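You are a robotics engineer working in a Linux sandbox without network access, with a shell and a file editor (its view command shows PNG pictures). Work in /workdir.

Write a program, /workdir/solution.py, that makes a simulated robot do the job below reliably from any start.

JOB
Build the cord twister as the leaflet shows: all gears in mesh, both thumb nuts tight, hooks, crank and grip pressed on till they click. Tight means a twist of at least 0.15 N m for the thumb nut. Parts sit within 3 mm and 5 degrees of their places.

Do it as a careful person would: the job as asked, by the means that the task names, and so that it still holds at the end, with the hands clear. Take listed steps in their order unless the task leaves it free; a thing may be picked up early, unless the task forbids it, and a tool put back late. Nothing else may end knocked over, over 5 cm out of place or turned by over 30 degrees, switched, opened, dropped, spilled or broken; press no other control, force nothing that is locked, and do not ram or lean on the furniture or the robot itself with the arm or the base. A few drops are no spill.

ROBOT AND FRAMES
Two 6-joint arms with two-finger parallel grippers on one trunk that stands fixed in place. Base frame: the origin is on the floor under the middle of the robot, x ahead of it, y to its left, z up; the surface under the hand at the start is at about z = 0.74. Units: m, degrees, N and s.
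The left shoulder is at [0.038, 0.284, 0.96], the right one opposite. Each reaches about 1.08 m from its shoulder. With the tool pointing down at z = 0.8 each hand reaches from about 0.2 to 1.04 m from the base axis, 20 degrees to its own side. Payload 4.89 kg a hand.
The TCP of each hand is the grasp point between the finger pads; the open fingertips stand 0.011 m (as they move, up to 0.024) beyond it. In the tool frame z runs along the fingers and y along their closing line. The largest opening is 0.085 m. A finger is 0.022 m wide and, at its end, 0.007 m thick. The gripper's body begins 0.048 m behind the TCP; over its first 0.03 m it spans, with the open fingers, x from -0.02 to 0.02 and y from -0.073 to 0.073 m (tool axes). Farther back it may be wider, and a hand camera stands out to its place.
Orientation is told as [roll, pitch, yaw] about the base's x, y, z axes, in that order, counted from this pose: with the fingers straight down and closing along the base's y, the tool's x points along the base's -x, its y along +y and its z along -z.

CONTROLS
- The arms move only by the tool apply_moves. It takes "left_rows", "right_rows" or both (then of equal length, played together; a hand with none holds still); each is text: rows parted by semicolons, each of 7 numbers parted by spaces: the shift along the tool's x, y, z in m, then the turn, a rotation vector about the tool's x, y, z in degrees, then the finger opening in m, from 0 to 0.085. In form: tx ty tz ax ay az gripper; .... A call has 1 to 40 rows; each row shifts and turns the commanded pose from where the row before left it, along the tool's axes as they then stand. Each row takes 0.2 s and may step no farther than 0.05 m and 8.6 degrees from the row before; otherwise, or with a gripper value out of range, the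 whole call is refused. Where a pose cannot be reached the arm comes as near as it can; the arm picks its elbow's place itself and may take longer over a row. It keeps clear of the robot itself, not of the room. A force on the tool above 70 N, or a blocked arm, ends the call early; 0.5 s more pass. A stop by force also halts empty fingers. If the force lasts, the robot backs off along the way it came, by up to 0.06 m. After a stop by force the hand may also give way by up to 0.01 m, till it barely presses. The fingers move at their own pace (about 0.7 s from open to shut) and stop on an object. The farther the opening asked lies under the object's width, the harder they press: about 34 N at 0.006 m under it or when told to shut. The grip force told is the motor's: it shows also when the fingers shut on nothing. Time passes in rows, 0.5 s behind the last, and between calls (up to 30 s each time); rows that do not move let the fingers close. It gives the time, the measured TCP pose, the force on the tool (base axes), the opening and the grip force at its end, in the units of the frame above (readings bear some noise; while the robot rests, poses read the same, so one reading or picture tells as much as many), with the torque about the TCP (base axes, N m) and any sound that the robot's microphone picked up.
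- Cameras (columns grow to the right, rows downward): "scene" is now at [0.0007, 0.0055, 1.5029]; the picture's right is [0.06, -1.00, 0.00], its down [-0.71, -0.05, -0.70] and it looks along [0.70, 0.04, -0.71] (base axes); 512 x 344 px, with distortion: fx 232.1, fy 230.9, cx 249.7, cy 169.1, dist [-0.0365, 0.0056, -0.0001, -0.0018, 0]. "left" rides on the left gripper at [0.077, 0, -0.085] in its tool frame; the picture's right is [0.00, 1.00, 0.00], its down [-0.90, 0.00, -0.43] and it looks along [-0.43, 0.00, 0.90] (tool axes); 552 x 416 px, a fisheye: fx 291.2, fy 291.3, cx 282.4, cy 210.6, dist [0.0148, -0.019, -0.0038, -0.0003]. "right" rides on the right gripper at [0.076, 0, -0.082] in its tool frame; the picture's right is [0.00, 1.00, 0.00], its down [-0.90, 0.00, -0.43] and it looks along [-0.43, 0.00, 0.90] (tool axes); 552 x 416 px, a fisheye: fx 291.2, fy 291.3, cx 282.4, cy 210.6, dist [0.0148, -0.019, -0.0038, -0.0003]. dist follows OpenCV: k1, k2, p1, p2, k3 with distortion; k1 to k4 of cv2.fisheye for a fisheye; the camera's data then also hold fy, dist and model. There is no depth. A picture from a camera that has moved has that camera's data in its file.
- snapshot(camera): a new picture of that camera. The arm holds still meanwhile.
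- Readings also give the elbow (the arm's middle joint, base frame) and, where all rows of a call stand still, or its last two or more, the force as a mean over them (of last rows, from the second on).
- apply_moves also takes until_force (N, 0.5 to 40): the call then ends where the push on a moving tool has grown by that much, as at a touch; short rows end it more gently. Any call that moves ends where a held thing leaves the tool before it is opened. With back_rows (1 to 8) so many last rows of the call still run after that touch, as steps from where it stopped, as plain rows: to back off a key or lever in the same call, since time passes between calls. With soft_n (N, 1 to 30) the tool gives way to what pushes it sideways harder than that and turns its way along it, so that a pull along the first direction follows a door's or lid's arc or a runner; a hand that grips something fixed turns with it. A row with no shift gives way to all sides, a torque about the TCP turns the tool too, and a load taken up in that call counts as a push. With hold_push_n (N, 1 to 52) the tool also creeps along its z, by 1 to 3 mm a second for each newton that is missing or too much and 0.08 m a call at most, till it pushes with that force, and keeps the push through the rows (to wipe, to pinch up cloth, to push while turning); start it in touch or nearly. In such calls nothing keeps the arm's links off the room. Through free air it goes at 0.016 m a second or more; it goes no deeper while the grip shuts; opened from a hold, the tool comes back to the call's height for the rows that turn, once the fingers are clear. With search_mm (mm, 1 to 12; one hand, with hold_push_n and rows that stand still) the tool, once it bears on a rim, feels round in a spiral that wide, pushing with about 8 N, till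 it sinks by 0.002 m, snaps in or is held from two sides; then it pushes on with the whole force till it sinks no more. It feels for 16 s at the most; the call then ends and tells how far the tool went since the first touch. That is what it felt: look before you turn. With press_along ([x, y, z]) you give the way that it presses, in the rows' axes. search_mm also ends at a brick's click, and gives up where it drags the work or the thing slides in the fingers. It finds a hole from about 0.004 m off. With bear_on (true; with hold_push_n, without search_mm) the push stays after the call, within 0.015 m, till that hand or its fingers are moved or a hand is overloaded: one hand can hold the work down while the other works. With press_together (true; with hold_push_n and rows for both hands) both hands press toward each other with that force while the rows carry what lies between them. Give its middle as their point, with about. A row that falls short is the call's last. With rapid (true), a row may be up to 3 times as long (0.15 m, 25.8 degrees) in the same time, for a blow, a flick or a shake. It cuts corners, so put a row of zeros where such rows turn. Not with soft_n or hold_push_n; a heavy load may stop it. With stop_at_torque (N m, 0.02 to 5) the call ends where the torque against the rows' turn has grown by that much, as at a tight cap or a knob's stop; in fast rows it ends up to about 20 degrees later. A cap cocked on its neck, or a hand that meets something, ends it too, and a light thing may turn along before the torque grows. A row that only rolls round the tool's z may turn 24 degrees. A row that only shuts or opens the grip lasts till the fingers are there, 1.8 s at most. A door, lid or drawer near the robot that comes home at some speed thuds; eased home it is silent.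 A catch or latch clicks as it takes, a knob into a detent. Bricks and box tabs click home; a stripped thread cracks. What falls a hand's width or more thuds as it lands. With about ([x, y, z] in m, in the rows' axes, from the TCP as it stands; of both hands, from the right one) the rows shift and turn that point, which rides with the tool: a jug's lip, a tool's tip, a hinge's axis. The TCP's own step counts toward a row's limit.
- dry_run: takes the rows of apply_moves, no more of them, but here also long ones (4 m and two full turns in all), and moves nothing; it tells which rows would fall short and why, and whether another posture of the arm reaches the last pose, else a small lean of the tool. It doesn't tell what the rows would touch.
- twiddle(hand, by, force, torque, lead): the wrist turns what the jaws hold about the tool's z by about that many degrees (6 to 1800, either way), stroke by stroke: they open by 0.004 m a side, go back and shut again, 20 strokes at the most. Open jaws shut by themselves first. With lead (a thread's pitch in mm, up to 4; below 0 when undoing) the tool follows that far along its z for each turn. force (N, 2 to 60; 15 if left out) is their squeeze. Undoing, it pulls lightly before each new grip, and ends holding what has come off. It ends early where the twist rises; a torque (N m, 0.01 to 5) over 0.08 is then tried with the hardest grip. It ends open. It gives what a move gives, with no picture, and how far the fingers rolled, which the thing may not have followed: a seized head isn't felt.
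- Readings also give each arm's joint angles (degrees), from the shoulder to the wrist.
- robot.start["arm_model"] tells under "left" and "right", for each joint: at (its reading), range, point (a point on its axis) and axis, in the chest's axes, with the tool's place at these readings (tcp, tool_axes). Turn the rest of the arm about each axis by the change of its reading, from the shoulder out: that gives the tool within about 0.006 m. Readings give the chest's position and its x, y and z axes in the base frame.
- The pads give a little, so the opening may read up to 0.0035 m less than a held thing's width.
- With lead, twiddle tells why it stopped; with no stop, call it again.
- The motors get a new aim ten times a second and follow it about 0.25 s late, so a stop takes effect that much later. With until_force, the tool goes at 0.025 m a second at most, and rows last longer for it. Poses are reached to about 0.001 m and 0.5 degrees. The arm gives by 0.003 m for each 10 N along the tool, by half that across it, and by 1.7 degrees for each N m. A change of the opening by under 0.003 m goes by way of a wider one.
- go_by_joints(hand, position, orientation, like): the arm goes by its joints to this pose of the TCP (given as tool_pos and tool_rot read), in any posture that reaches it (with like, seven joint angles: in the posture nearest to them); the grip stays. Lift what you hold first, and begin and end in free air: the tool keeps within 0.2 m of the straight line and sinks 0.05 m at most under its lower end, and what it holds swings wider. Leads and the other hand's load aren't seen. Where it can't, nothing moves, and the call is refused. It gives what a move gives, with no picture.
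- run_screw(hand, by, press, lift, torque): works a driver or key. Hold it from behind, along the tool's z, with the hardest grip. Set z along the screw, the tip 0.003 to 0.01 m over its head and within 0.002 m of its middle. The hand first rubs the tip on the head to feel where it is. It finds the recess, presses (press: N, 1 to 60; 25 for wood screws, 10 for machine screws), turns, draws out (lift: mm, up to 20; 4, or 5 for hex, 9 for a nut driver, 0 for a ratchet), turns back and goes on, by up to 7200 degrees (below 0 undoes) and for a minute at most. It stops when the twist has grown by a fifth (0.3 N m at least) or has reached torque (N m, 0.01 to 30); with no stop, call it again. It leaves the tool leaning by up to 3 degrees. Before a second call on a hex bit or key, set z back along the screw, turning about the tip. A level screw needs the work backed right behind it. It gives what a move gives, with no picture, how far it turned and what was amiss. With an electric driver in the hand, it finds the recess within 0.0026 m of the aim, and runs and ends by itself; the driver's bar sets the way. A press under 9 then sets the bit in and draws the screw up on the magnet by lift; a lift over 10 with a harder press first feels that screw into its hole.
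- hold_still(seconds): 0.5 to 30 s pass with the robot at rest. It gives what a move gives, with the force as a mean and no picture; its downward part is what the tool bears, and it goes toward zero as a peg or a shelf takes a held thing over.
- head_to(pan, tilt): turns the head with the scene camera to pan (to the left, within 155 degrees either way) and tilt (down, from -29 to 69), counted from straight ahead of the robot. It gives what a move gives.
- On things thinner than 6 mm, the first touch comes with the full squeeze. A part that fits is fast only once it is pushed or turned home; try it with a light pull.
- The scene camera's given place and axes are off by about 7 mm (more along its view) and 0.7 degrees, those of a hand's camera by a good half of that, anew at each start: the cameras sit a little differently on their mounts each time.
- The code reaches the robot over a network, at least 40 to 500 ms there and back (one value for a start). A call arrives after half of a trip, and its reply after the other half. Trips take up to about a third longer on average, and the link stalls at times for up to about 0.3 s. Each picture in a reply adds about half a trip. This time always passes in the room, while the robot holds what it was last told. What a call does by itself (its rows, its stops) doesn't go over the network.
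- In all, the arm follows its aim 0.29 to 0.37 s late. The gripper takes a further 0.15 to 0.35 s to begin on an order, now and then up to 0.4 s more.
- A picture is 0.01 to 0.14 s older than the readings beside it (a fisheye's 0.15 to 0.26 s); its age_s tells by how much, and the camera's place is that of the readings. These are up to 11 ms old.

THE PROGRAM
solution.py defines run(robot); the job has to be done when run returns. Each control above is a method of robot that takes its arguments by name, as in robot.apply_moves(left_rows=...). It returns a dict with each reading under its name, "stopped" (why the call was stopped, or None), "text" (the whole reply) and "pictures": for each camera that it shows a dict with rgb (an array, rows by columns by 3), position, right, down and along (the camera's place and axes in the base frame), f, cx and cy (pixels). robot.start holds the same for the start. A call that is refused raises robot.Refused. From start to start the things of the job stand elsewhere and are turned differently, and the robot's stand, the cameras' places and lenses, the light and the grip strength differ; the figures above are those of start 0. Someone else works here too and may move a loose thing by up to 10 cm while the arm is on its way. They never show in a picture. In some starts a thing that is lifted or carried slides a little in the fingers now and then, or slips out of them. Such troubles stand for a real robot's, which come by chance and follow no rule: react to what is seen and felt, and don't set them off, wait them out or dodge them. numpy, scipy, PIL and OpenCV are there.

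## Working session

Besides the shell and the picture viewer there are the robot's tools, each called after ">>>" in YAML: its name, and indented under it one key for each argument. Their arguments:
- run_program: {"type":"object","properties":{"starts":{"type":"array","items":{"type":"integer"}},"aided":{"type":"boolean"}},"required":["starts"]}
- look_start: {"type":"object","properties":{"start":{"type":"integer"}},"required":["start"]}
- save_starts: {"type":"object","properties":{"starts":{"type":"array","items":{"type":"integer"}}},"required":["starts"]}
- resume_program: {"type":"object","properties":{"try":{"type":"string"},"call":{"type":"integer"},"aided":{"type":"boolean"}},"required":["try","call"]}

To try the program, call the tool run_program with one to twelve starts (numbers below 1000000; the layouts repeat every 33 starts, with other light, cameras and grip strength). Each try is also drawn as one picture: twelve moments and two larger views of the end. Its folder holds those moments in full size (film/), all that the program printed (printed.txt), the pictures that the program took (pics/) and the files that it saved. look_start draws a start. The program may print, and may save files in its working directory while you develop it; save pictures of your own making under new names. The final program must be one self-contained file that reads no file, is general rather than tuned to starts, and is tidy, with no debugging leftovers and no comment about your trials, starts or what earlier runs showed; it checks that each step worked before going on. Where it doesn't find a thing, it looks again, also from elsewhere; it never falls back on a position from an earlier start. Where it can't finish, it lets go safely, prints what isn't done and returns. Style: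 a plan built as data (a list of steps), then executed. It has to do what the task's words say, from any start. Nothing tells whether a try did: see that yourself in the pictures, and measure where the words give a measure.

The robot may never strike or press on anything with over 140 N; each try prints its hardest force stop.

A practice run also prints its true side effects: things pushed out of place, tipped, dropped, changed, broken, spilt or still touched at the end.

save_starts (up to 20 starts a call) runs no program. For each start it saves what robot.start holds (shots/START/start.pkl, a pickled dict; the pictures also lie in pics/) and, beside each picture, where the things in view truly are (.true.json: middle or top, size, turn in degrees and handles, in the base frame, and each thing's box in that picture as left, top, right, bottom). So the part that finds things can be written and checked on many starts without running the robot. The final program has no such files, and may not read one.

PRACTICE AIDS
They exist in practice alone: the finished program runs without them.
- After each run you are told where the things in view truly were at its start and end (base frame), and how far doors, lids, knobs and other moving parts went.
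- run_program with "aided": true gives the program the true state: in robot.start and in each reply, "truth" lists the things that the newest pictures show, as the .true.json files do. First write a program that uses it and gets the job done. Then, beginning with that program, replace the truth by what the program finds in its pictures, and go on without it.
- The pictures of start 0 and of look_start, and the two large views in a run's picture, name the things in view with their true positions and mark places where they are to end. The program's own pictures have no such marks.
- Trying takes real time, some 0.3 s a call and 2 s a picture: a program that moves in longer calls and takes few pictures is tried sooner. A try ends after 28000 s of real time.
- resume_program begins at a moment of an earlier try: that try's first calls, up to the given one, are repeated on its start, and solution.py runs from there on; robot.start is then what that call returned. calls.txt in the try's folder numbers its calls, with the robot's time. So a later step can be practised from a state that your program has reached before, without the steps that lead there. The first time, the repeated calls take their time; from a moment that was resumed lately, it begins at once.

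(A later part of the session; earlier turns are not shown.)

```bash
cd /workdir; cat parts/00_head.py parts/10_geometry.py parts/15_parts.py parts/17_gripper.py parts/18_plan.py
```

```text
"""Builds the cord twister: finds the parts with the hand cameras, then works through the leaflet's steps."""

import copy
import itertools
import math
from dataclasses import dataclass, field

import cv2
import numpy as np
from scipy.optimize import least_squares
from scipy.spatial.transform import Rotation


# ------------------------------------------------------------------ geometry

MM = 0.001
UP = np.array([0.0, 0.0, 1.0])
TOOL_DOWN = np.diag([-1.0, 1.0, -1.0])


def turn(vector):
    """Rotation matrix of a rotation vector given in degrees."""
    return cv2.Rodrigues(np.radians(np.asarray(vector, float)))[0]


def turn_vector(matrix):
    return Rotation.from_matrix(matrix).as_rotvec(degrees=True)


def wrap(angle, period=360.0):
    return (angle + period / 2) % period - period / 2


def bearing(vector):
    return math.degrees(math.atan2(vector[1], vector[0]))


def gap(a, b):
    """Distance between two points, seen from above."""
    return math.hypot(a[0] - b[0], a[1] - b[1])


class Pose:
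    """A place p and a rotation R."""

    def __init__(self, p=(0, 0, 0), R=None):
        self.p = np.array(p, float)
        self.R = np.eye(3) if R is None else R

    @staticmethod
    def flat(x, y, z, yaw=0.0):
        return Pose((x, y, z), turn((0, 0, yaw)))

    def __matmul__(self, other):
        return Pose(self(other.p), self.R @ other.R)

    def __call__(self, points):
        return np.asarray(points, float) @ self.R.T + self.p

    def inverse(self):
        return Pose(-self.R.T @ self.p, self.R.T)

    def shifted(self, shift):
        return Pose(self.p + shift, self.R)

    def raised(self, height):
        return self.shifted(UP * height)

    def at_level(self, z):
        return self.raised(z - self.p[2])

    def nudged(self, step):
        """Shifted by step[:3] (mm) and turned in place by step[3:] (degrees), in the outer axes."""
        return Pose(self.p + step[:3] * MM, turn(step[3:]) @ self.R)

    @property
    def yaw(self):
        return bearing(self.R[:, 0])

    @property
    def tilt(self):
        return math.degrees(math.acos(np.clip(self.R[2, 2], -1, 1)))


def tool_axes(yaw, lean=0.0):
    """Tool pointing down, turned by yaw, with its fingers swung away from the camera by lean."""
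    return turn((0, 0, yaw)) @ turn((0, -lean, 0)) @ TOOL_DOWN


def tool_yaw(R):
    return bearing(np.cross(R[:, 1], UP))


# ------------------------------------------------------------------ the kit (sizes in mm)

def drum(*profile, at=(0, 0)):
    """Convex turned solid from (radius, height) pairs."""
    angle = np.linspace(0, 2 * np.pi, 40, endpoint=False)
    return np.vstack([np.c_[at[0] + r * np.cos(angle), at[1] + r * np.sin(angle), np.full(40, z)]
                      for r, z in profile]) * MM


def block(xs, ys, zs):
    return np.array([(x, y, z) for x in xs for y in ys for z in zs], float) * MM


def face(a, b, z):
    """Points all over a level rectangle."""
    return block(np.linspace(-a, a, a // 4), np.linspace(-b, b, b // 4), [z])


def gear(teeth, spigot):
    pitch = 1.5 * teeth
    tooth = np.vstack([block([pitch + r], (-w, w), (0, 7.5)) for r, w in ((-4.7, 1.8), (-0.4, 2.0), (2.6, 0.7))])
    solids = [drum((pitch - 3.7, 0), (pitch - 3.7, 7.5)), drum((7.9, 7.5), (7.9, 21.5), (6.7, 22.7))]
    solids += [tooth @ turn((0, 0, 360 * k / teeth)).T for k in range(teeth)]
    return solids + [drum((3.2, 22.7), (3.2, 29.2), (2.4, 30))] * spigot


def straight_edge(start, end, z):
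    """Samples (point, normal) of a level edge that has its material on the left."""
    start, end = np.array(start, float), np.array(end, float)
    length = np.linalg.norm(end - start)
    along = (end - start) / length
    return [((*(start + along * s), z), (along[1], -along[0], 0)) for s in np.arange(1.5, length - 1, 2.0)]


def round_edge(centre, radius, z, side, span=(0, 360)):
    """Samples of a level arc with the material inside (side 1) or outside (side -1)."""
    count = int(radius * math.radians(span[1] - span[0]) / 1.3) + 2
    return [((centre[0] + radius * math.cos(a), centre[1] + radius * math.sin(a), z),
             (side * math.cos(a), side * math.sin(a), 0)) for a in np.radians(np.linspace(*span, count, endpoint=False))]


def edge_table(samples):
    points, normals = (np.array(column, float) for column in zip(*samples))
    return points * MM, normals


def rectangle_edges(a, b, z, way):
    corners = [(a, b), (-a, b), (-a, -b), (a, -b)][::way]
    return [s for k in range(4) for s in straight_edge(corners[k - 1], corners[k], z)]


TABLE = 0.74
REST_HEIGHT = 16 * MM
SHEET_HEIGHT = 21.8 * MM
CROSS = 25.0
IDLER_PIN = (CROSS, 0)
HOOK_PINS = [(CROSS - 36, 0), (CROSS + 36, 0), (CROSS, 36), (CROSS, -36)]
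LARGE_PIN = (CROSS - 81, 0)
PINS = [IDLER_PIN, *HOOK_PINS, LARGE_PIN]
STUDS = [(-107, 0), (107, 0)]
PIN_ROW = sorted(u for u, v in PINS + STUDS if v == 0)
CRANK_ARM = 25.0


def plate_edges(bar=15.0, arm=15.0):
    samples = []
    for s in (1, -1):
        for a, b in (((113, bar), (CROSS + arm + 3, bar)), ((CROSS + arm, bar + 3), (CROSS + arm, 40)),
                     ((CROSS - arm, 40), (CROSS - arm, bar + 3)), ((CROSS - arm - 3, bar), (-113, bar))):
            samples += straight_edge(*[(x, s * y) for x, y in (a, b)][::s], 8)
        samples += straight_edge((s * 121, -s * 7), (s * 121, s * 7), 8)
    for holes, radius in ((PINS, 8.55), (STUDS, 3.45)):
        samples += [s for hole in holes for s in round_edge(hole, radius, 8, -1)]
    return edge_table(samples)


@dataclass
class Grasp:
    """Where the fingers close: the part's width there, heights at which it has that width, the spot on the part,
    and the tool's yaws on it (None for any)."""
    width: float
    band: tuple
    spot: tuple = (0, 0)
    yaws: tuple = None


@dataclass(eq=False)
class Kind:
    """What a part looks like and how it is held. Its origin is the middle of its underside."""
    name: str
    tint: str
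    radius: float
    height: float
    solids: list = None
    edges: tuple = None
    period: float = 0.0
    tip_height: float = 0.0
    grasps: list = None
    rim_grasps: list = field(default_factory=list)
    on_table: object = None
    trimmings: list = field(default_factory=list)

    @property
    def middle(self):
        return np.vstack(self.solids or [self.edges[0]]).mean(0)

    def shell(self):
        """Points all over the part, for keeping clear of it."""
        return np.vstack((self.solids or [self.edges[0]]) + self.trimmings)


def gear_kind(name, tint, teeth, spigot):
    radius = (1.5 * teeth + 2.6) * MM
    return Kind(name, tint, radius, (30 if spigot else 22.7) * MM, gear(teeth, spigot), period=360 / teeth,
                tip_height=10.5 * MM, grasps=[Grasp(16 * MM, (14, 19))], rim_grasps=[Grasp(2 * radius, (2.5, 5))])


IDLER = gear_kind("idler gear", "red", 12, False)
HOOK_GEAR = gear_kind("hook gear", "yellow", 12, True)
LARGE_GEAR = gear_kind("large gear", "blue", 18, True)
SPACER = Kind("spacer", "dark", 8 * MM, 9.5 * MM, [drum((7.4, 0), (7.9, 0.5), (7.9, 9), (7.4, 9.5))],
              tip_height=2 * MM, grasps=[Grasp(16 * MM, (3, 6.5))])
NUT = Kind("thumb nut", "dark", 13 * MM, 14 * MM, [drum((12.8, 5), (12.8, 13.5)), drum((7.5, 0), (7.5, 5))],
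           tip_height=3 * MM, grasps=[Grasp(26 * MM, (7.5, 11))])
HOOK = Kind("cord hook", "any", 10.5 * MM, 37 * MM, [drum((9.3, 0), (10.4, 1.2), (10.4, 13.5))],
            tip_height=3 * MM, grasps=[Grasp(21 * MM, (4, 11))], trimmings=[drum((9, 28), (5, 37))],
            on_table=Kind("top of a cord hook", "white", 10.5 * MM, 14 * MM, [drum((10.5, 13.5))]))
CRANK = Kind("crank", "green", 32 * MM, 20 * MM,
             [drum((10.2, 0), (10.2, 12)), np.vstack([drum((6.5, 0), (6.5, 12), at=(x, 0)) for x in (0, CRANK_ARM)])],
             period=360, tip_height=2.5 * MM, trimmings=[drum((3, 20), at=(CRANK_ARM, 0))],
             grasps=[Grasp(21 * MM, (3, 9), yaws=(0, 180)), Grasp(42 * MM, (3, 9), (10.6, 0), (90, -90))])
GRIP = Kind("crank grip", "red", 8 * MM, 27.2 * MM, [drum((6.3, 0), (8, 8), (8, 21.4), (5.2, 27.2))],
            tip_height=7 * MM, grasps=[Grasp(16 * MM, (10.5, 18))])
PLATE_BLOCKS = [block((-121, 121), (-15, 15), (0, 8)), block((CROSS - 15, CROSS + 15), (-52, 52), (0, 8))]
PLATE = Kind("cross plate", "pale", 122 * MM, 8 * MM, edges=plate_edges(), period=360, tip_height=1.5 * MM,
             trimmings=[face(118, 12, 8), *PLATE_BLOCKS], grasps=[Grasp(30 * MM, (6,), (-7, 0), (0, 180))]
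             + [Grasp(30 * MM, (6,), (CROSS, v), (90, -90)) for v in (36, -36)])
PLATE_REST = Kind("rest of the plate", "pale", 98 * MM, REST_HEIGHT, edges=edge_table(rectangle_edges(97, 24, 16, 1)),
                  trimmings=[face(92, 19, 16)])
BASE = Kind("base", "wood", 157 * MM, 32 * MM, period=360, tip_height=2 * MM,
            edges=edge_table(rectangle_edges(130, 62, 0, -1) + rectangle_edges(139.6, 69.7, -1.2, 1)),
            trimmings=[face(132, 62, -1.2)] + [drum((3, 12), at=pin) for pin in PINS]
            + [drum((3, 11), (3, 21), (3, 31.2), at=stud) for stud in STUDS],
            grasps=[Grasp((b - a + 5.5) * MM, (), ((a + b) / 2, 0), (90, -90)) for a, b in zip(PIN_ROW, PIN_ROW[1:])])


# ------------------------------------------------------------------ the gripper

def finger_length(width):
    """How far the fingertips stand beyond the TCP at an opening."""
    return float(np.interp(width, (0, 0.015, 0.026, 0.04, 0.06, 0.085), (0.024, 0.0243, 0.0238, 0.0224, 0.0187, 0.011)))


def fingertip_level(tool, width):
    return tool([(x, 0, finger_length(width)) for x in (-11 * MM, 11 * MM)])[:, 2].min()


def gripper_solids(width):
    """The fingers and the gripper's body in the tool's axes."""
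    w, tip = width / 2 / MM, finger_length(width) / MM
    solids = [block((-38, 38), (-45, 45), (-60, -75)), block((-20, 20), (-73, 73), (-48, -75))]
    for s in (1, -1):
        knuckle = block((-15, 15), (s * w, s * (w + 25)), (tip - 36, tip - 52))
        solids += [block((-11, 11), (s * w, s * (w + 7.5)), (tip, tip - 38)),
                   np.vstack([block((-8, 8), (s * (w + 6), s * (w + 10)), [tip - 8]), knuckle]),
                   np.vstack([knuckle, block((-20, 20), (s * 8, s * 70), [-60])])]
    return solids


def clearance(tool, shut, opening, points):
    """The least distance from points to the hand, with its fingers anywhere between two widths."""
    x, y, z = (tool.inverse()(points) / MM).T
    above_tips = finger_length(shut) / MM - z
    half_x = np.interp(above_tips, (0, 38, 70, 100, 105), (11, 12, 20, 20, 58))
    outer = np.minimum(opening / 2 / MM + np.interp(above_tips, (0, 6, 7, 46, 95), (7.5, 7.5, 13, 32, 60)), 75)
    inner = np.where(above_tips < 65, shut / 2 / MM, 0)
    fingers = np.max([np.abs(x) - half_x, np.abs(y) - outer, inner - np.abs(y), -3 * above_tips], 0)
    camera = np.max([np.abs(x - 78) - 17, np.abs(y) - 25, z + 84], 0)
    return min(fingers.min(), camera.min()) * MM


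# ------------------------------------------------------------------ the leaflet

@dataclass(eq=False)
class Step:
    """One part to fit: its spot and level on the base, how far above that it meets its pin (mm), how it is made
    fast, and the earlier step whose part it meshes with or sits on."""
    kind: Kind
    spot: tuple
    level: float
    entry: float
    finish: str = "rest"
    mate: object = None


IDLER_STEP = Step(IDLER, IDLER_PIN, 0, 12)
HOOK_GEAR_STEPS = [Step(HOOK_GEAR, pin, 0, 12, mate=IDLER_STEP) for pin in HOOK_PINS]
CRANK_STEP = Step(CRANK, LARGE_PIN, 22.7, 7.3, "click")
PLAN = [
    IDLER_STEP,
    *HOOK_GEAR_STEPS,
    Step(LARGE_GEAR, LARGE_PIN, 0, 12, mate=HOOK_GEAR_STEPS[0]),
    *[Step(SPACER, stud, 0, 31.2) for stud in STUDS],
    Step(PLATE, (0, 0), 9.5, 21.7),
    *[Step(NUT, stud, 17.5, 13.7, "screw") for stud in STUDS],
    *[Step(HOOK, pin, 22.7, 7.3, "click") for pin in HOOK_PINS],
    CRANK_STEP,
    Step(GRIP, (LARGE_PIN[0] + CRANK_ARM, 0), 34.7, 7.5, "click", CRANK_STEP),
]
THREAD_PITCH = 1.0
THREAD_START = 5.8 * MM
NUT_TORQUE = 0.25
```

```bash
cd /workdir; cat parts/20_camera.py parts/30_fit.py
```

```text
# ------------------------------------------------------------------ pictures

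TINTS = {
    "yellow": lambda r, g, b, total: 2.5 * (np.minimum(r, g) - b) / total,
    "red": lambda r, g, b, total: 2.0 * (r - np.maximum(g, b)) / total,
    "blue": lambda r, g, b, total: 2.5 * (b - r) / total,
    "green": lambda r, g, b, total: 3.0 * (g - np.maximum(r, b)) / total,
    "wood": lambda r, g, b, total: 4.5 * (r - b) / total,
    "any": lambda r, g, b, total: np.log(np.dstack([r, g, b]) + 0.08),
    "dark": lambda r, g, b, total: -np.log(np.maximum(np.maximum(r, g), b) + 0.08),
    "white": lambda r, g, b, total: 1.6 * np.log(0.5 * (g + b) + 0.08),
    "pale": lambda r, g, b, total: 1.6 * np.log(0.5 * (r + g) + 0.08) + 2.0 * (r - b) / total,
}


def tint_of(rgb, name):
    """How much each pixel looks like the named material."""
    r, g, b = cv2.split(cv2.GaussianBlur(np.maximum(rgb, 0), (0, 0), 0.6))
    return TINTS[name](r, g, b, r + g + b + 0.25)


def fall(inside, outside):
    """How much a tint falls from inside to outside. For the tint of any material, every change counts."""
    change = inside - outside
    return change if change.ndim == 2 else np.linalg.norm(change, axis=2) - 0.04


class View:
    """A picture of a hand camera, with the table's grey as 1. `mount` is the camera's pose on the tool."""

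    def __init__(self, picture, grey, tool, mount, width):
        self.rgb = (picture["rgb"] / grey).astype(np.float32)
        self.tints = {}
        self.focus = np.array([picture["f"], picture["fy"]])
        self.centre = np.array([picture["cx"], picture["cy"]])
        self.dist = np.array(picture["dist"], float)
        self.tool, self.width = tool, width
        self.remount(mount)

    def remount(self, mount):
        self.mount, self.eye, self.open = mount, self.tool @ mount, None

    def shows(self, pixels, behind=()):
        """Which pixels lie in the picture, clear of the gripper and of the solids named."""
        if self.open is None:
            rows, columns = np.indices(self.rgb.shape[:2])
            inside = np.hypot(columns - self.centre[0], rows - self.centre[1]) < 1.0 * self.focus[0]
            self.open = np.pad(inside[4:-4, 4:-4], 4).astype(np.uint8)
            self.blank(self.open, [self.tool(solid) for solid in gripper_solids(self.width)])
        mask = self.blank(self.open.copy(), behind) if len(behind) else self.open
        k = np.clip(np.round(pixels), 0, np.array(mask.shape[::-1]) - 1).astype(int)
        return mask[k[..., 1], k[..., 0]] > 0

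    def blank(self, mask, solids):
        for solid in solids:
            between = (solid[:, None] + solid[None]).reshape(-1, 3) / 2 if len(solid) <= 16 else solid
            hull = cv2.convexHull(np.round(self.project(between)).astype(np.int32))
            cv2.fillConvexPoly(mask, hull, 0)
            cv2.polylines(mask, [hull], True, 0, 4)
        return mask

    def without(self, solids):
        """A copy in which these solids are painted out."""
        view = copy.copy(self)
        kept = self.blank(np.ones(self.rgb.shape[:2], np.uint8), solids)
        view.rgb, view.tints = np.where(kept[..., None], self.rgb, np.float32(1)), {}
        view.open = kept * self.shows(np.indices(kept.shape[::-1]).T)
        return view

    def tint(self, name):
        if name not in self.tints:
            self.tints[name] = tint_of(self.rgb, name)
        return self.tints[name]

    def bulge(self, angle):
        k, a = self.dist, angle * angle
        return 1 + a * (k[0] + a * (k[1] + a * (k[2] + a * k[3])))

    def project(self, points):
        q = (np.asarray(points, float) - self.eye.p) @ self.eye.R
        radius = np.hypot(q[..., 0], q[..., 1]) + 1e-12
        angle = np.minimum(np.arctan2(radius, q[..., 2]), 1.45)
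        return q[..., :2] * (angle * self.bulge(angle) / radius)[..., None] * self.focus + self.centre

    def rays(self, pixels):
        q = (np.asarray(pixels, float) - self.centre) / self.focus
        radius = np.hypot(q[..., 0], q[..., 1]) + 1e-12
        angle = radius
        for _ in range(6):
            angle = radius / self.bulge(angle)
        ray = np.concatenate([q * (np.sin(angle) / radius)[..., None], np.cos(angle)[..., None]], -1)
        return ray @ self.eye.R.T

    def at_height(self, pixels, z):
        ray = self.rays(pixels)
        return self.eye.p + ray * ((z - self.eye.p[2]) / np.minimum(ray[..., 2], -1e-3))[..., None]


def sample(image, pixels):
    pixels = np.asarray(pixels, np.float32)
    return cv2.remap(image, pixels[..., 0], pixels[..., 1], cv2.INTER_CUBIC, borderMode=cv2.BORDER_REPLICATE)


def silhouette(view, solids, pose):
    """Points (in the thing's own axes) on the outline of a union of convex solids, and the outline's normals."""
    spots, hulls = [], []
    for solid in solids:
        pixels = view.project(pose(solid))
        order = cv2.convexHull(pixels.astype(np.float32), clockwise=False, returnPoints=False)[:, 0]
        order = np.append(order, order[0])
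        hull, corners = pixels[order], solid[order]
        sides = np.diff(hull, axis=0)
        length = np.hypot(sides[:, 0], sides[:, 1]) + 1e-9
        run = np.append(0, np.cumsum(length))
        at = np.linspace(0, run[-1], int(np.clip(run[-1] / 1.3, 4, 400)), endpoint=False)
        k = np.searchsorted(run, at, side="right") - 1
        share = ((at - run[k]) / length[k])[:, None]
        spots.append((corners[k] + share * (corners[k + 1] - corners[k]), hull[k] + share * sides[k],
                      np.c_[sides[k, 1], -sides[k, 0]] / length[k, None]))
        hulls.append(hull)
    points, pixels, normals = (np.concatenate(column) for column in zip(*spots))
    corner = np.floor(pixels.min(0)) - 5
    size = ((np.ceil(pixels.max(0)) + 5 - corner) * 3).astype(int)
    cover = np.zeros((size[1], size[0]), np.uint8)
    for hull in hulls:
        cv2.fillConvexPoly(cover, np.round((hull - corner) * 48).astype(np.int32), 1, shift=4)
    free = np.ones(len(points), bool)
    for out in (0.8, 1.6, 2.4):
        k = np.round((pixels + out * normals - corner) * 3).astype(int)
        free &= cover[k[:, 1], k[:, 0]] == 0
    return points[free], normals[free]


def find_edges(view, tint, pixels, normals, reach):
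    """Along each normal, where the tint falls most steeply: the offsets (px) and the drops there."""
    steps = np.arange(-reach - 2, reach + 2.01, 0.25)
    line = pixels[:, None] + normals[:, None] * steps[None, :, None]
    level, colour = sample(view.tint(tint), line), sample(view.rgb, line)
    drop = fall(level[:, :-8], level[:, 8:])
    change = np.linalg.norm(colour[:, 1:-7] - colour[:, 7:-1], axis=2)
    steps, row = steps[4:-4], np.arange(len(pixels))
    k = np.clip(np.argmax(drop * np.exp(-0.5 * (steps / reach) ** 2), 1), 1, len(steps) - 2)
    strength = drop[row, k]
    for _ in range(4):
        k = np.clip(k + (change[row, k + 1] > change[row, k]) - (change[row, k - 1] > change[row, k]), 1, len(steps) - 2)
    before, peak, after = change[row, k - 1], change[row, k], change[row, k + 1]
    bend = np.minimum(before - 2 * peak + after, -1e-6)
    return steps[k] + 0.25 * np.clip(0.5 * (before - after) / bend, -1, 1), strength


# ------------------------------------------------------------------ fitting shapes to pictures

EDGE_DROP = 0.09
ON_TABLE = np.diag([20.0, 20, 0, 0, 0, 20])


def quality_of(fit):
    """A fit is a pose and its quality."""
    return fit[1]


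def outline(view, kind, pose, behind=()):
    """The visible edge points of a thing: in its own axes, as pixels, and their normals in the picture."""
    if kind.solids:
        points, normals = silhouette(view, kind.solids, pose)
        pixels = view.project(pose(points))
    else:
        points, outward = kind.edges
        if kind is BASE:
            side_shows = ((pose.inverse()(view.eye.p) - points) * outward).sum(1) > -5 * MM
            keep = (points[:, 2] == 0) | ~side_shows
            points, outward = points[keep], outward[keep]
        pixels = view.project(pose(points))
        along = view.project(pose(points + 0.1 * MM * np.cross(UP, outward))) - pixels
        normals = np.c_[-along[:, 1], along[:, 0]] / (np.linalg.norm(along, axis=1)[:, None] + 1e-12)
    seen = view.shows(pixels, behind)
    return points[seen], pixels[seen], normals[seen]


def base_sides_seen(view, pose, behind=()):
    """How many edge points a view has on the base's short sides, and on its long ones."""
    u = np.abs(outline(view, BASE, pose, behind)[0][:, 0]) / MM
    short = np.isclose(u, 130) | np.isclose(u, 139.6)
    return np.array([short.sum(), (~short).sum()])


def match_edges(view, kind, pose, reach, behind=()):
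    """Edge points of the model, the picture's edges next to them, their normals, and which of those are real."""
    points, pixels, normals = outline(view, kind, pose, behind)
    if not len(points):
        return points, pixels, normals, np.zeros(0, bool)
    offset, drop = find_edges(view, kind.tint, pixels, normals, reach)
    return points, pixels + normals * offset[:, None], normals, drop > EDGE_DROP


def misfits(views, pose, matches):
    """How far (px) the model's edge points lie off the real edges that they were matched with."""
    return np.concatenate([((view.project(pose(points)) - pixels) * normals).sum(1)[real]
                           for view, (points, pixels, normals, real) in zip(views, matches)])


def agreement(view, kind, pose, behind=()):
    """The share of the outline that lies on an edge of the right material."""
    match = match_edges(view, kind, pose, 2, behind)
    if len(match[0]) < 10:
        return 0.0
    return float(np.sum(np.abs(misfits([view], pose, [match])) < 1.0) / len(match[0]))


def robust_steps(residuals, x, scale):
    """Gauss-Newton steps that discount outliers. x counts in units of its expected spread."""
    for _ in range(3):
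        r = residuals(x)
        slope = np.array([(residuals(x + 1e-3 * e) - r) / 1e-3 for e in np.eye(len(x))]).T
        weight = 1 / (1 + (r / scale) ** 2)
        x = x - np.linalg.solve(slope.T @ (slope * weight[:, None]) + np.eye(len(x)), slope.T @ (weight * r) + x)
    return x


def refine(views, kind, guess, freedom, reaches=(3, 2, 2), behind=()):
    """Fits a pose to the edges. The columns of `freedom` are the ways (mm, degrees) in which it may be off."""
    x = np.zeros(freedom.shape[1])
    for reach in reaches:
        matches = [match_edges(view, kind, guess.nudged(freedom @ x), reach, behind) for view in views]
        x = robust_steps(lambda y: misfits(views, guess.nudged(freedom @ y), matches), x, 0.25 * reach)
    pose = guess.nudged(freedom @ x)
    return pose, float(np.mean([agreement(view, kind, pose, behind) for view in views]))


def contrast(view, kind, pose, shifts, behind=(), depth=1.5):
    """For each shift in the picture, how much more the inside of the outline has the thing's tint than the outside."""
    _, pixels, normals = outline(view, kind, pose, behind)
    if len(pixels) < 10:
        return np.full(len(shifts), -1.0)
    stride = len(pixels) // 150 + 1
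    at, normals = pixels[None, ::stride] + shifts[:, None], normals[::stride] * depth
    tint = view.tint(kind.tint)
    return np.clip(fall(sample(tint, at - normals), sample(tint, at + normals)), -0.4, 0.4).mean(1)


def best_match(view, kind, guess, middle, moves, behind=()):
    """The guess, turned a little about its axis and shifted by one of the moves, so that it fits the picture best."""
    shifts = view.project(middle + moves) - view.project(middle)
    turns = np.arange(-21, 22, 2) if kind.period and kind is not PLATE else [0]
    poses = [guess @ Pose.flat(0, 0, 0, yaw) for yaw in turns if abs(yaw) <= kind.period / 2 + 1]
    scores = np.array([contrast(view, kind, pose, shifts, behind) for pose in poses])
    best, move = np.unravel_index(np.argmax(scores), scores.shape)
    return poses[best].shifted(moves[move])


def locate(view, kind, guess, radius, turns=None):
    """Finds an upright thing within `radius` of a guess, at the guess's height."""
    if turns is None:
        turns = np.arange(0, kind.period, 4 if kind.period < 360 else 10) if kind.period else [0]
    middle = guess.p + UP * min(kind.height / 2, 8 * MM)
    span = radius * view.focus[0] / np.linalg.norm(middle - view.eye.p)
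    grid = np.linspace(-span, span, int(np.clip(span, 2, 20)) * 2 + 1)
    shifts = np.stack(np.meshgrid(grid, grid), -1).reshape(-1, 2)
    poses = [guess.nudged(np.array([0, 0, 0, 0, 0, angle])) for angle in turns]
    scores = np.array([contrast(view, kind, pose, shifts) for pose in poses])
    best, shift = np.unravel_index(np.argmax(scores), scores.shape)
    moved = view.at_height(view.project(middle) + shifts[shift], middle[2]) - middle
    return refine([view], kind, poses[best].shifted(moved), ON_TABLE, (4, 3, 2))


def calibrate(views, base):
    """Fits the camera's mount and the base's pose to pictures taken from several sides."""
    stated = views[0].mount
    spread = np.array([5.0, 5, 8, 0.6, 0.6, 0.6])
    x = np.zeros(12)

    def apply(y):
        mount = stated.nudged(y[:6] * spread)
        for view in views:
            view.remount(mount)
        return base.nudged(ON_TABLE @ y[6:])

    for reach in (16, 12, 8, 5, 3, 2, 2):
        pose = apply(x)
        matches = [match_edges(view, BASE, pose, reach) for view in views]
        x = robust_steps(lambda y: misfits(views, apply(y), matches), x, 0.25 * reach)
    pose = apply(x)
    return views[0].mount, pose, min(agreement(view, BASE, pose) for view in views)
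```

```bash
cd /workdir; cat parts/35_survey.py parts/37_fallen.py parts/40_arm.py
```

```text
# ------------------------------------------------------------------ finding things on the table

CELL = 2 * MM
GRID = np.stack(np.meshgrid(np.arange(0.46, 1.16, CELL), np.arange(-0.82, 0.72, CELL), indexing="ij"), -1)
FOUND = 0.6


@dataclass(eq=False)
class Thing:
    kind: Kind
    pose: Pose

    def shell(self):
        return self.pose(self.kind.shell())

    def top(self):
        return self.shell()[:, 2].max()

    def bulk(self):
        """Convex solids that contain the thing."""
        return [self.pose(solid) for solid in PLATE_BLOCKS] if self.kind is PLATE else [self.shell()]

    def same_as(self, other):
        return other.kind is self.kind and gap(other.pose.p, self.pose.p) < 4 * MM


def on_plane(places, z):
    return np.concatenate([places, np.full((*places.shape[:-1], 1), z)], -1)


def cells(points):
    """The cells of the grid that points lie in, as an index."""
    k = np.round((np.asarray(points)[..., :2] - GRID[0, 0]) / CELL).astype(int)
    return tuple(np.moveaxis(np.clip(k, 0, np.array(GRID.shape[:2]) - 1), -1, 0))


def table_colour(view):
    middle = GRID[(np.abs(GRID - (0.8, 0)) < (0.18, 0.5)).all(-1)][::7]
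    pixels = view.project(on_plane(middle, TABLE))
    return np.median(sample(view.rgb, pixels[None, view.shows(pixels)])[0], 0)


def mosaic(views, z, unseen=1.0):
    """The pictures laid on a level plane, the nearer ones counting more."""
    points, colour, total = on_plane(GRID, z), unseen * 1e-9, 1e-9
    for view in views:
        pixels = view.project(points)
        weight = view.shows(pixels) / np.linalg.norm(points - view.eye.p, axis=2) ** 6
        colour, total = colour + sample(view.rgb, pixels) * weight[..., None], total + weight
    return (colour / total[..., None]).astype(np.float32)


def rim_contrast(tint, points, normals, depth):
    """For each cell, how much the tint falls across an outline centred there."""
    half = int(np.abs(points[:, :2]).max() / CELL + depth / CELL) + 2
    kernel = np.zeros((2 * half + 1,) * 2, np.float32)
    for sign in (1, -1):
        k = np.round((points - sign * depth * normals)[:, :2] / CELL).astype(int) + half
        np.add.at(kernel, (k[:, 0], k[:, 1]), sign / len(points))
    return cv2.filter2D(tint, -1, kernel)


def nearest_views(views, point, count=3):
    showing = [view for view in views if view.shows(view.project(point))]
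    return sorted(showing, key=lambda view: np.linalg.norm(view.eye.p - point))[:count]


def footprint(points, margin):
    """The cells within a margin of the points' hull."""
    hull = cv2.convexHull(np.stack(cells(points)[::-1], -1).astype(np.int32))
    outside = cv2.fillConvexPoly(np.ones(GRID.shape[:2], np.uint8), hull, 0)
    return cv2.distanceTransform(outside, cv2.DIST_L2, 5) * CELL <= margin


def depth_in(area):
    """How far each cell lies inside an area (or, below zero, outside it)."""
    inside, outside = (cv2.distanceTransform(side.astype(np.uint8), cv2.DIST_L2, 5) for side in (area, ~area))
    return (inside - outside) * CELL


def find_large(views, kind, heights, allowed):
    """The pose of the base or the plate, at whichever of the heights fits best, and how well it fits.
    Only several views together tell a height; the base is sought before the cameras agree, so view by view."""
    top = kind.edges[0][:, 2].max()
    fits = []
    for z in heights:
        tint = np.clip(cv2.GaussianBlur(tint_of(mosaic(views, z + top), kind.tint), (0, 0), 1.2), 0, 0.6)
        yaws = np.arange(0, 180 if kind is BASE else 360, 3)
        peaks = [cv2.minMaxLoc(rim_contrast(tint, *(Pose.flat(0, 0, 0, yaw)(e) for e in kind.edges), 4 * MM),
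                               allowed.astype(np.uint8)) for yaw in yaws]
        best = int(np.argmax([peak[1] for peak in peaks]))
        guess = Pose.flat(*GRID[peaks[best][3][::-1]], z, yaws[best])
        near = nearest_views(views, guess.p)
        groups = [[view] for view in near] if kind is BASE else [near]
        fits += [refine(group, kind, guess, ON_TABLE, (6, 4, 3, 2)) for group in groups if group]
    return max(fits, key=quality_of, default=(None, 0.0))


def facing_pins(views, base):
    """The base's pose, turned by half a turn if its pins stand the other way round."""
    def roughness(pose):
        ring = drum((1, 6), (3, 6), (5, 6))
        patches = np.array([pose(ring + (u * MM, v * MM, 0)) for u, v in (IDLER_PIN, *HOOK_PINS[2:])])
        return sum((sample(view.tint("white"), view.project(patches)).std(1)
                    * view.shows(view.project(patches)).all(1)).sum() for view in views)

    return max(base, base @ Pose.flat(0, 0, 0, 180), key=roughness)


def confirm(views, kind, guess):
    """Fits an upright part near a guess. Its quality is how well the nearest views agree with it."""
    near = nearest_views(views, guess.p + UP * 8 * MM)
    if not near:
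        return guess, 0.0
    looks = kind.on_table or kind
    pose, quality = locate(near[0], looks, guess, 16 * MM if kind is CRANK else 6 * MM)
    if quality < 0.4:
        return pose, quality
    others = [refine([view], looks, pose, np.diag([0.5, 0.5, 0, 0, 0, 2]), (2,))[1] for view in near[1:]]
    return pose, float(np.mean([quality] + sorted(others)[-1:]))


def find_small(views, wanted, z, allowed):
    """Upright small parts at height z, in the allowed cells. `wanted` tells how many of each kind there can be."""
    picture, fits = mosaic(views, z + 8 * MM), []
    for kind, count in wanted.items():
        radius = 9 * MM if kind is CRANK else min(kind.radius, 0.75 * kind.radius + 2.5 * MM)
        tint = cv2.GaussianBlur(tint_of(picture, (kind.on_table or kind).tint), (0, 0), 0.8)
        score = rim_contrast(tint, *edge_table(round_edge((0, 0), radius / MM, 0, 1)), 4 * MM)
        score[~allowed] = 0
        for _ in range(count + 6):
            _, peak, _, cell = cv2.minMaxLoc(score)
            if peak < 0.1:
                break
            cv2.circle(score, cell, int(2 * radius / CELL), 0.0, -1)
            fits.append((kind, *confirm(views, kind, Pose.flat(*GRID[cell[::-1]], z))))
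    things = []
    for kind, pose, quality in sorted(fits, key=lambda fit: -fit[2]):
        apart = all(gap(pose.p, thing.pose.p) > 15 * MM for thing in things)
        if quality > FOUND and apart and sum(thing.kind is kind for thing in things) < wanted[kind]:
            things.append(Thing(kind, pose))
    return things


def largest_patch(area):
    """The largest patch of an area, with all that it encloses."""
    rim = max(cv2.findContours(area, cv2.RETR_EXTERNAL, cv2.CHAIN_APPROX_SIMPLE)[0], key=cv2.contourArea)
    return cv2.fillPoly(np.zeros_like(area), [rim], 1)


def table_top(views):
    """The cells that belong to the table: the largest grey patch, with the things that stand on it."""
    picture = cv2.GaussianBlur(mosaic(views, TABLE, unseen=0.0), (0, 0), 1.5)
    level = picture.mean(2)
    grey = (level > 0.55) & (level < 1.35) & (np.ptp(picture, axis=2) < 0.1 * level)
    grey = cv2.morphologyEx(grey.astype(np.uint8), cv2.MORPH_OPEN, np.ones((7, 7), np.uint8))
    top = cv2.morphologyEx(np.pad(largest_patch(grey), 40), cv2.MORPH_CLOSE, np.ones((35, 35), np.uint8))
    return largest_patch(top)[40:-40, 40:-40] > 0




# ------------------------------------------------------------------ finding a part that has fallen

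ANY_WAY = np.diag([10.0, 10, 10, 15, 15, 15])
UPRIGHT = np.diag([10.0, 10, 10, 0, 0, 15])
FALL_HEIGHTS = TABLE + np.array([0, 16, 30, 46]) * MM


def likely_places(views, kind, odds):
    """The places that look most like a part of this kind, however it lies and whatever it lies on."""
    if kind is PLATE:
        pose, _ = find_large(views, PLATE, FALL_HEIGHTS, odds > 0)
        return [pose] if pose else []
    rim = edge_table(round_edge((0, 0), np.clip(kind.radius / MM, 9, 13) * (1 + 0.5 * (0 < kind.period < 360)), 0, 1))
    tints = [tint_of(mosaic(views, z + 7 * MM), (kind.on_table or kind).tint) for z in FALL_HEIGHTS]
    scores = np.array([rim_contrast(cv2.GaussianBlur(tint, (0, 0), 1.5), *rim, 7 * MM) for tint in tints]) * odds
    places = []
    while len(places) < 4 and scores.max() > 0:
        level, *cell = np.unravel_index(np.argmax(scores), scores.shape)
        places.append(Pose((*GRID[tuple(cell)], FALL_HEIGHTS[level])))
        scores[:, np.linalg.norm(GRID - GRID[tuple(cell)], axis=2) < 0.03] = 0
    return places


def blob_middle(views, kind, near):
    """The point in space where all views show a patch of the part's tint."""
    across, heights = np.arange(-16, 17, 2) * MM, TABLE + np.arange(4, 64, 2) * MM
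    points = np.stack(np.meshgrid(near[0] + across, near[1] + across, heights), -1).reshape(len(across), -1, 3)
    score = 0
    for view in views:
        tint = view.tint((kind.on_table or kind).tint)
        size = 0.6 * min(kind.radius, 0.02) * view.focus[0] / np.linalg.norm(view.eye.p - near)
        patch = cv2.GaussianBlur(tint, (0, 0), size) - cv2.GaussianBlur(tint, (0, 0), 2 * size)
        score += np.sqrt(np.maximum(sample(patch, view.project(points)), 0))
    return points.reshape(-1, 3)[np.argmax(score)]


def best_guesses(views, kind, middle, tilts, count):
    """The poses round a middle point whose outlines fit the views best."""
    spins = np.arange(0, kind.period, 10 if kind.period < 360 else 20) if kind.period else [0]
    turns = [turn((0, 0, way)) @ turn((0, tilt, 0)) @ turn((0, 0, spin)) for tilt in tilts for spin in spins
             for way in np.linspace(0, 360, 1 + int(20 * math.sin(math.radians(tilt))), endpoint=False)]
    shifts = np.stack(np.meshgrid(*[np.arange(-6, 7, 1.5)] * 2), -1).reshape(-1, 2)
    return sorted((Pose(middle - R @ kind.middle, R) for R in turns),
                  key=lambda pose: -sum(contrast(view, kind, pose, shifts, depth=2.0).max() for view in views))[:count]


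def right_way_round(views, kind, pose):
    """Signs (0 to 0.15) that the part's ends are not mixed up: a hook's wire on top, or else the bore below."""
    shades = lambda view, *profile: sample(view.tint("dark"), view.project(pose(drum(*profile))).reshape(len(profile), -1, 2))
    if kind is HOOK:
        return min(0.15, np.median([shades(view, (1, 22), (3, 24), (6, 27), (6, 31), (2, 35)).std() for view in views]))
    facing = [view for view in views if pose.R[:, 2] @ (pose.p - view.eye.p) > 0.25 * np.linalg.norm(pose.p - view.eye.p)]
    bores = [shades(view, (1.5, 0)).mean() - shades(view, (5, 0)).mean() for view in facing]
    return 0.0 if kind.tint == "dark" else np.clip(max(bores, default=0) / 2, 0, 0.15)


def can_rest(kind, pose, level):
    """Whether a part stays in this pose on a level surface."""
    shell = pose(kind.shell())
    lowest = shell[:, 2].min()
    feet = cv2.convexHull((shell[shell[:, 2] < lowest + 1.5 * MM, :2] / MM).astype(np.float32))
    return abs(lowest - level) < 2 * MM and cv2.pointPolygonTest(feet, tuple(pose(kind.middle)[:2] / MM), True) > -2


def pose_in_space(views, kind, near, floor):
    """Fits a part that lies in any way near a place and above a level, from views all round it.
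    Returns its pose and the quality."""
    if kind is PLATE:
        guesses = [near.raised(z) @ Pose.flat(0, 0, 0, yaw) for z in (-0.01, 0, 0.01) for yaw in (0, 180)]
        return max((refine(views, kind, guess, ANY_WAY, (16, 12, 8, 5, 3, 2, 2)) for guess in guesses), key=quality_of)
    middle = blob_middle(views, kind, near.p)
    on_sheet = [locate(view, kind, near.at_level(TABLE + SHEET_HEIGHT), 16 * MM)[0] for view in views] if kind is HOOK else []
    fits = [refine(views, kind, guess, UPRIGHT, (4, 3, 2)) for guess in on_sheet]
    flip = Pose((0, 0, np.ptp(kind.solids[0][:, 2]) + 2 * kind.solids[0][:, 2].min()), turn((180, 0, 0)))
    for looks, tilts, count, freedom in ((kind.on_table or kind, [0], 2, UPRIGHT), (kind, range(0, 181, 18), 8, ANY_WAY)):
        guesses = best_guesses(views, looks, middle, tilts, count)
        fit = max((refine(views, looks, guess, freedom, (8, 6, 4, 3, 2)) for guess in guesses), key=quality_of)
        fits += [fit, refine(views, kind, fit[0] @ flip, freedom, (4, 3, 2))]

    def likelihood(fit):
        pose, quality = fit
        resting = any(can_rest(kind, pose, z) for z in (TABLE, TABLE + SHEET_HEIGHT))
        level = not 0.1 < pose.tilt < 179.9
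        sunk = pose(kind.shell())[:, 2].min() < floor - 3 * MM
        return quality + 0.1 * resting - 0.2 * sunk + right_way_round(views, kind, pose) + 0.07 * level

    pose, quality = max(fits, key=likelihood)
    return pose @ flip if kind is SPACER and pose.tilt > 90 else pose, quality


# ------------------------------------------------------------------ the arms

WIDE = 0.085
FAST, SLOW, CREEP = 0.045, 0.004, 0.0015
HIGHEST_WORK = TABLE + 0.14
LOWEST_FOREARM = TABLE + 0.14
TWIST_LIMIT = 165.0


@dataclass
class Leg:
    """A straight piece of a path: its end, the opening, the longest row, and rows of rest behind it."""
    pose: Pose
    width: float = None
    step: float = FAST
    rest: int = 0


class Arm:
    """One arm with its hand and camera. It keeps track of the commanded pose, the `aim`."""

    def __init__(self, robot, hand):
        self.robot, self.hand = robot, hand
        self.side = 1 if hand == "left" else -1
        self.snapped = False
        self.note(robot.start)
        self.aim, self.opening = self.tool, WIDE
        camera = robot.start["pictures"][hand]
        axes = Rotation.from_matrix(np.array([camera["right"], camera["down"], camera["along"]], float).T)
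        self.mount = self.tool.inverse() @ Pose(camera["position"], axes.as_matrix())
        self.view = View(camera, 1.0, self.tool, self.mount, self.width)
        self.grey = table_colour(self.view)
        model = robot.start["arm_model"][hand]
        point, axis = np.array(model["point"]), np.array(model["axis"])
        in_plane = lambda v: np.linalg.norm(v - axis[1] * (v @ axis[1]))
        self.shoulder = point[0] + robot.start["chest position"]
        self.span = in_plane(point[3] - point[1]) + in_plane(point[4] - point[3])
        self.wrist_offset = (point[6] - point[0]) @ axis[1]
        self.wrist_link = abs((point[6] - point[5]) @ axis[5])
        self.hand_length = abs((point[5] - model["tcp"]) @ axis[6])
        self.radius = next(r for r in np.arange(1.2, 0.5, -MM)
                           if self.reaches(Pose((self.shoulder[0] + r, self.shoulder[1], TABLE), TOOL_DOWN)))

    def note(self, reply):
        self.reply = reply
        angles = Rotation.from_euler("xyz", reply[self.hand + "_tool_rot"], degrees=True)
        self.tool = Pose(reply[self.hand + "_tool_pos"], angles.as_matrix() @ TOOL_DOWN)
        self.width = reply[self.hand + "_width"]
        self.snapped |= any(line.startswith("heard") and "snap" in line for line in reply["text"].splitlines())

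    def azimuth(self, pose):
        """The direction in which the arm points when the tool has this pose."""
        wrist = pose.p - pose.R[:, 2] * self.hand_length - self.shoulder
        return bearing(wrist) - math.degrees(math.asin(np.clip(self.wrist_offset / math.hypot(*wrist[:2]), -1, 1)))

    def twist(self, pose):
        """The last joint's angle, near enough."""
        return wrap(tool_yaw(pose.R) - self.azimuth(pose))

    def forearm_end(self, pose):
        """Where the forearm ends when the tool has this pose: from the shoulder, in the arm's plane."""
        angle = math.radians(self.azimuth(pose))
        across = np.array([-math.sin(angle), math.cos(angle), 0])
        link = np.cross(pose.R[:, 2], across)
        joint = pose.p - pose.R[:, 2] * self.hand_length - link / np.linalg.norm(link) * self.wrist_link - self.shoulder
        return joint - across * (joint @ across)

    def spare_reach(self, pose):
        """How much farther the arm could stretch at this pose."""
        return self.span - np.linalg.norm(self.forearm_end(pose))

    def reaches(self, pose):
        """Whether the tool can stand at this pose, and at all working heights above it."""
        return (self.spare_reach(pose.at_level(HIGHEST_WORK)) > 0.005 and abs(self.twist(pose)) < TWIST_LIMIT
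                and self.shoulder[2] + self.forearm_end(pose)[2] > LOWEST_FOREARM)

    def covers(self, points, spare=0.0):
        """Which points the tool can reach while it points straight down."""
        return np.linalg.norm(np.asarray(points)[..., :2] - self.shoulder[:2], axis=-1) < self.radius - spare

    def yaws_at(self, point):
        """The tool's yaws that the wrist allows at a point."""
        return self.azimuth(Pose(point, TOOL_DOWN)) + np.arange(-150, 151, 10)

    def drawn_in(self, pose, spare=0.015):
        """The pose, moved toward the shoulder as far as it takes to be in reach."""
        for _ in range(3):
            inward = (self.shoulder - pose.p) * (1, 1, 0)
            pose = pose.shifted(max(0.0, spare - self.spare_reach(pose)) * inward / np.linalg.norm(inward))
        return pose

    def way(self, start, leg):
        """Poses along a leg, a row apart and all in reach. The wrist turns the way that its joint allows."""
        yaws = [self.azimuth(pose) + self.twist(pose) for pose in (start, leg.pose)]
        leans = [turn((0, 0, -yaw)) @ pose.R for yaw, pose in zip(yaws, (start, leg.pose))]
        swing = turn_vector(leans[1] @ leans[0].T)
        angle = abs(yaws[1] - yaws[0]) + np.linalg.norm(swing)
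        count = max(1, math.ceil(max(np.linalg.norm(leg.pose.p - start.p) / leg.step, angle / 8.4)))
        while True:
            poses = [self.drawn_in(Pose(start.p + share * (leg.pose.p - start.p),
                                        turn((0, 0, yaws[0] + share * (yaws[1] - yaws[0]))) @ turn(share * swing) @ leans[0]),
                                   0.002) for share in np.arange(1, count + 1) / count]
            if all(np.linalg.norm(a.p - b.p) < 0.0495 for a, b in zip([start] + poses, poses)):
                return poses + poses[-1:] * leg.rest
            count += 1

    def move(self, *legs, **options):
        """Runs along the legs. Returns whether the arm got to their end without a stop."""
        rows, pose = [], self.aim
        for leg in legs:
            self.opening = self.opening if leg.width is None else leg.width
            for following in self.way(pose, leg):
                step, pose = pose.inverse() @ following, following
                rows.append(("%.6f %.6f %.6f %.4f %.4f %.4f %.4f" % (*step.p, *turn_vector(step.R), self.opening), pose))
        for first in range(0, len(rows), 40):
            batch = rows[first:first + 40]
            self.note(self.robot.apply_moves(**{self.hand + "_rows": ";".join(text for text, _ in batch)}, **options))
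            if self.reply["stopped"]:
                self.aim = self.nearest_on([self.aim] + [pose for _, pose in batch])
                return False
            self.aim = batch[-1][1]
            if "short" in self.reply["text"]:
                self.set_aim(self.drawn_in(self.tool))
                return False
        return True

    def nearest_on(self, path):
        """The pose on a path that is nearest to where the tool stands."""
        poses = [Pose(a.p + share * (b.p - a.p), turn(share * turn_vector(b.R @ a.R.T)) @ a.R)
                 for a, b in zip(path, path[1:]) for share in np.linspace(0, 1, 21)]
        return min(poses, key=lambda pose: np.linalg.norm(pose.p - self.tool.p) + 0.03 * np.linalg.norm(pose.R - self.tool.R))

    def set_aim(self, pose):
        """Commands a nearby pose outright, after a call that has shifted the aim by itself."""
        angles = Rotation.from_matrix(pose.R @ TOOL_DOWN).as_euler("xyz", degrees=True)
        try:
            self.note(self.robot.go_by_joints(hand=self.hand, position=pose.p.tolist(), orientation=angles.tolist(),
                                              like=self.reply[self.hand + "_joint angles"]))
            self.aim = pose
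        except self.robot.Refused:
            self.aim = self.tool

    def look(self):
        picture = self.robot.snapshot(camera=self.hand)["pictures"][self.hand]
        self.view = View(picture, self.grey, self.tool, self.mount, self.width)
        return self.view
```

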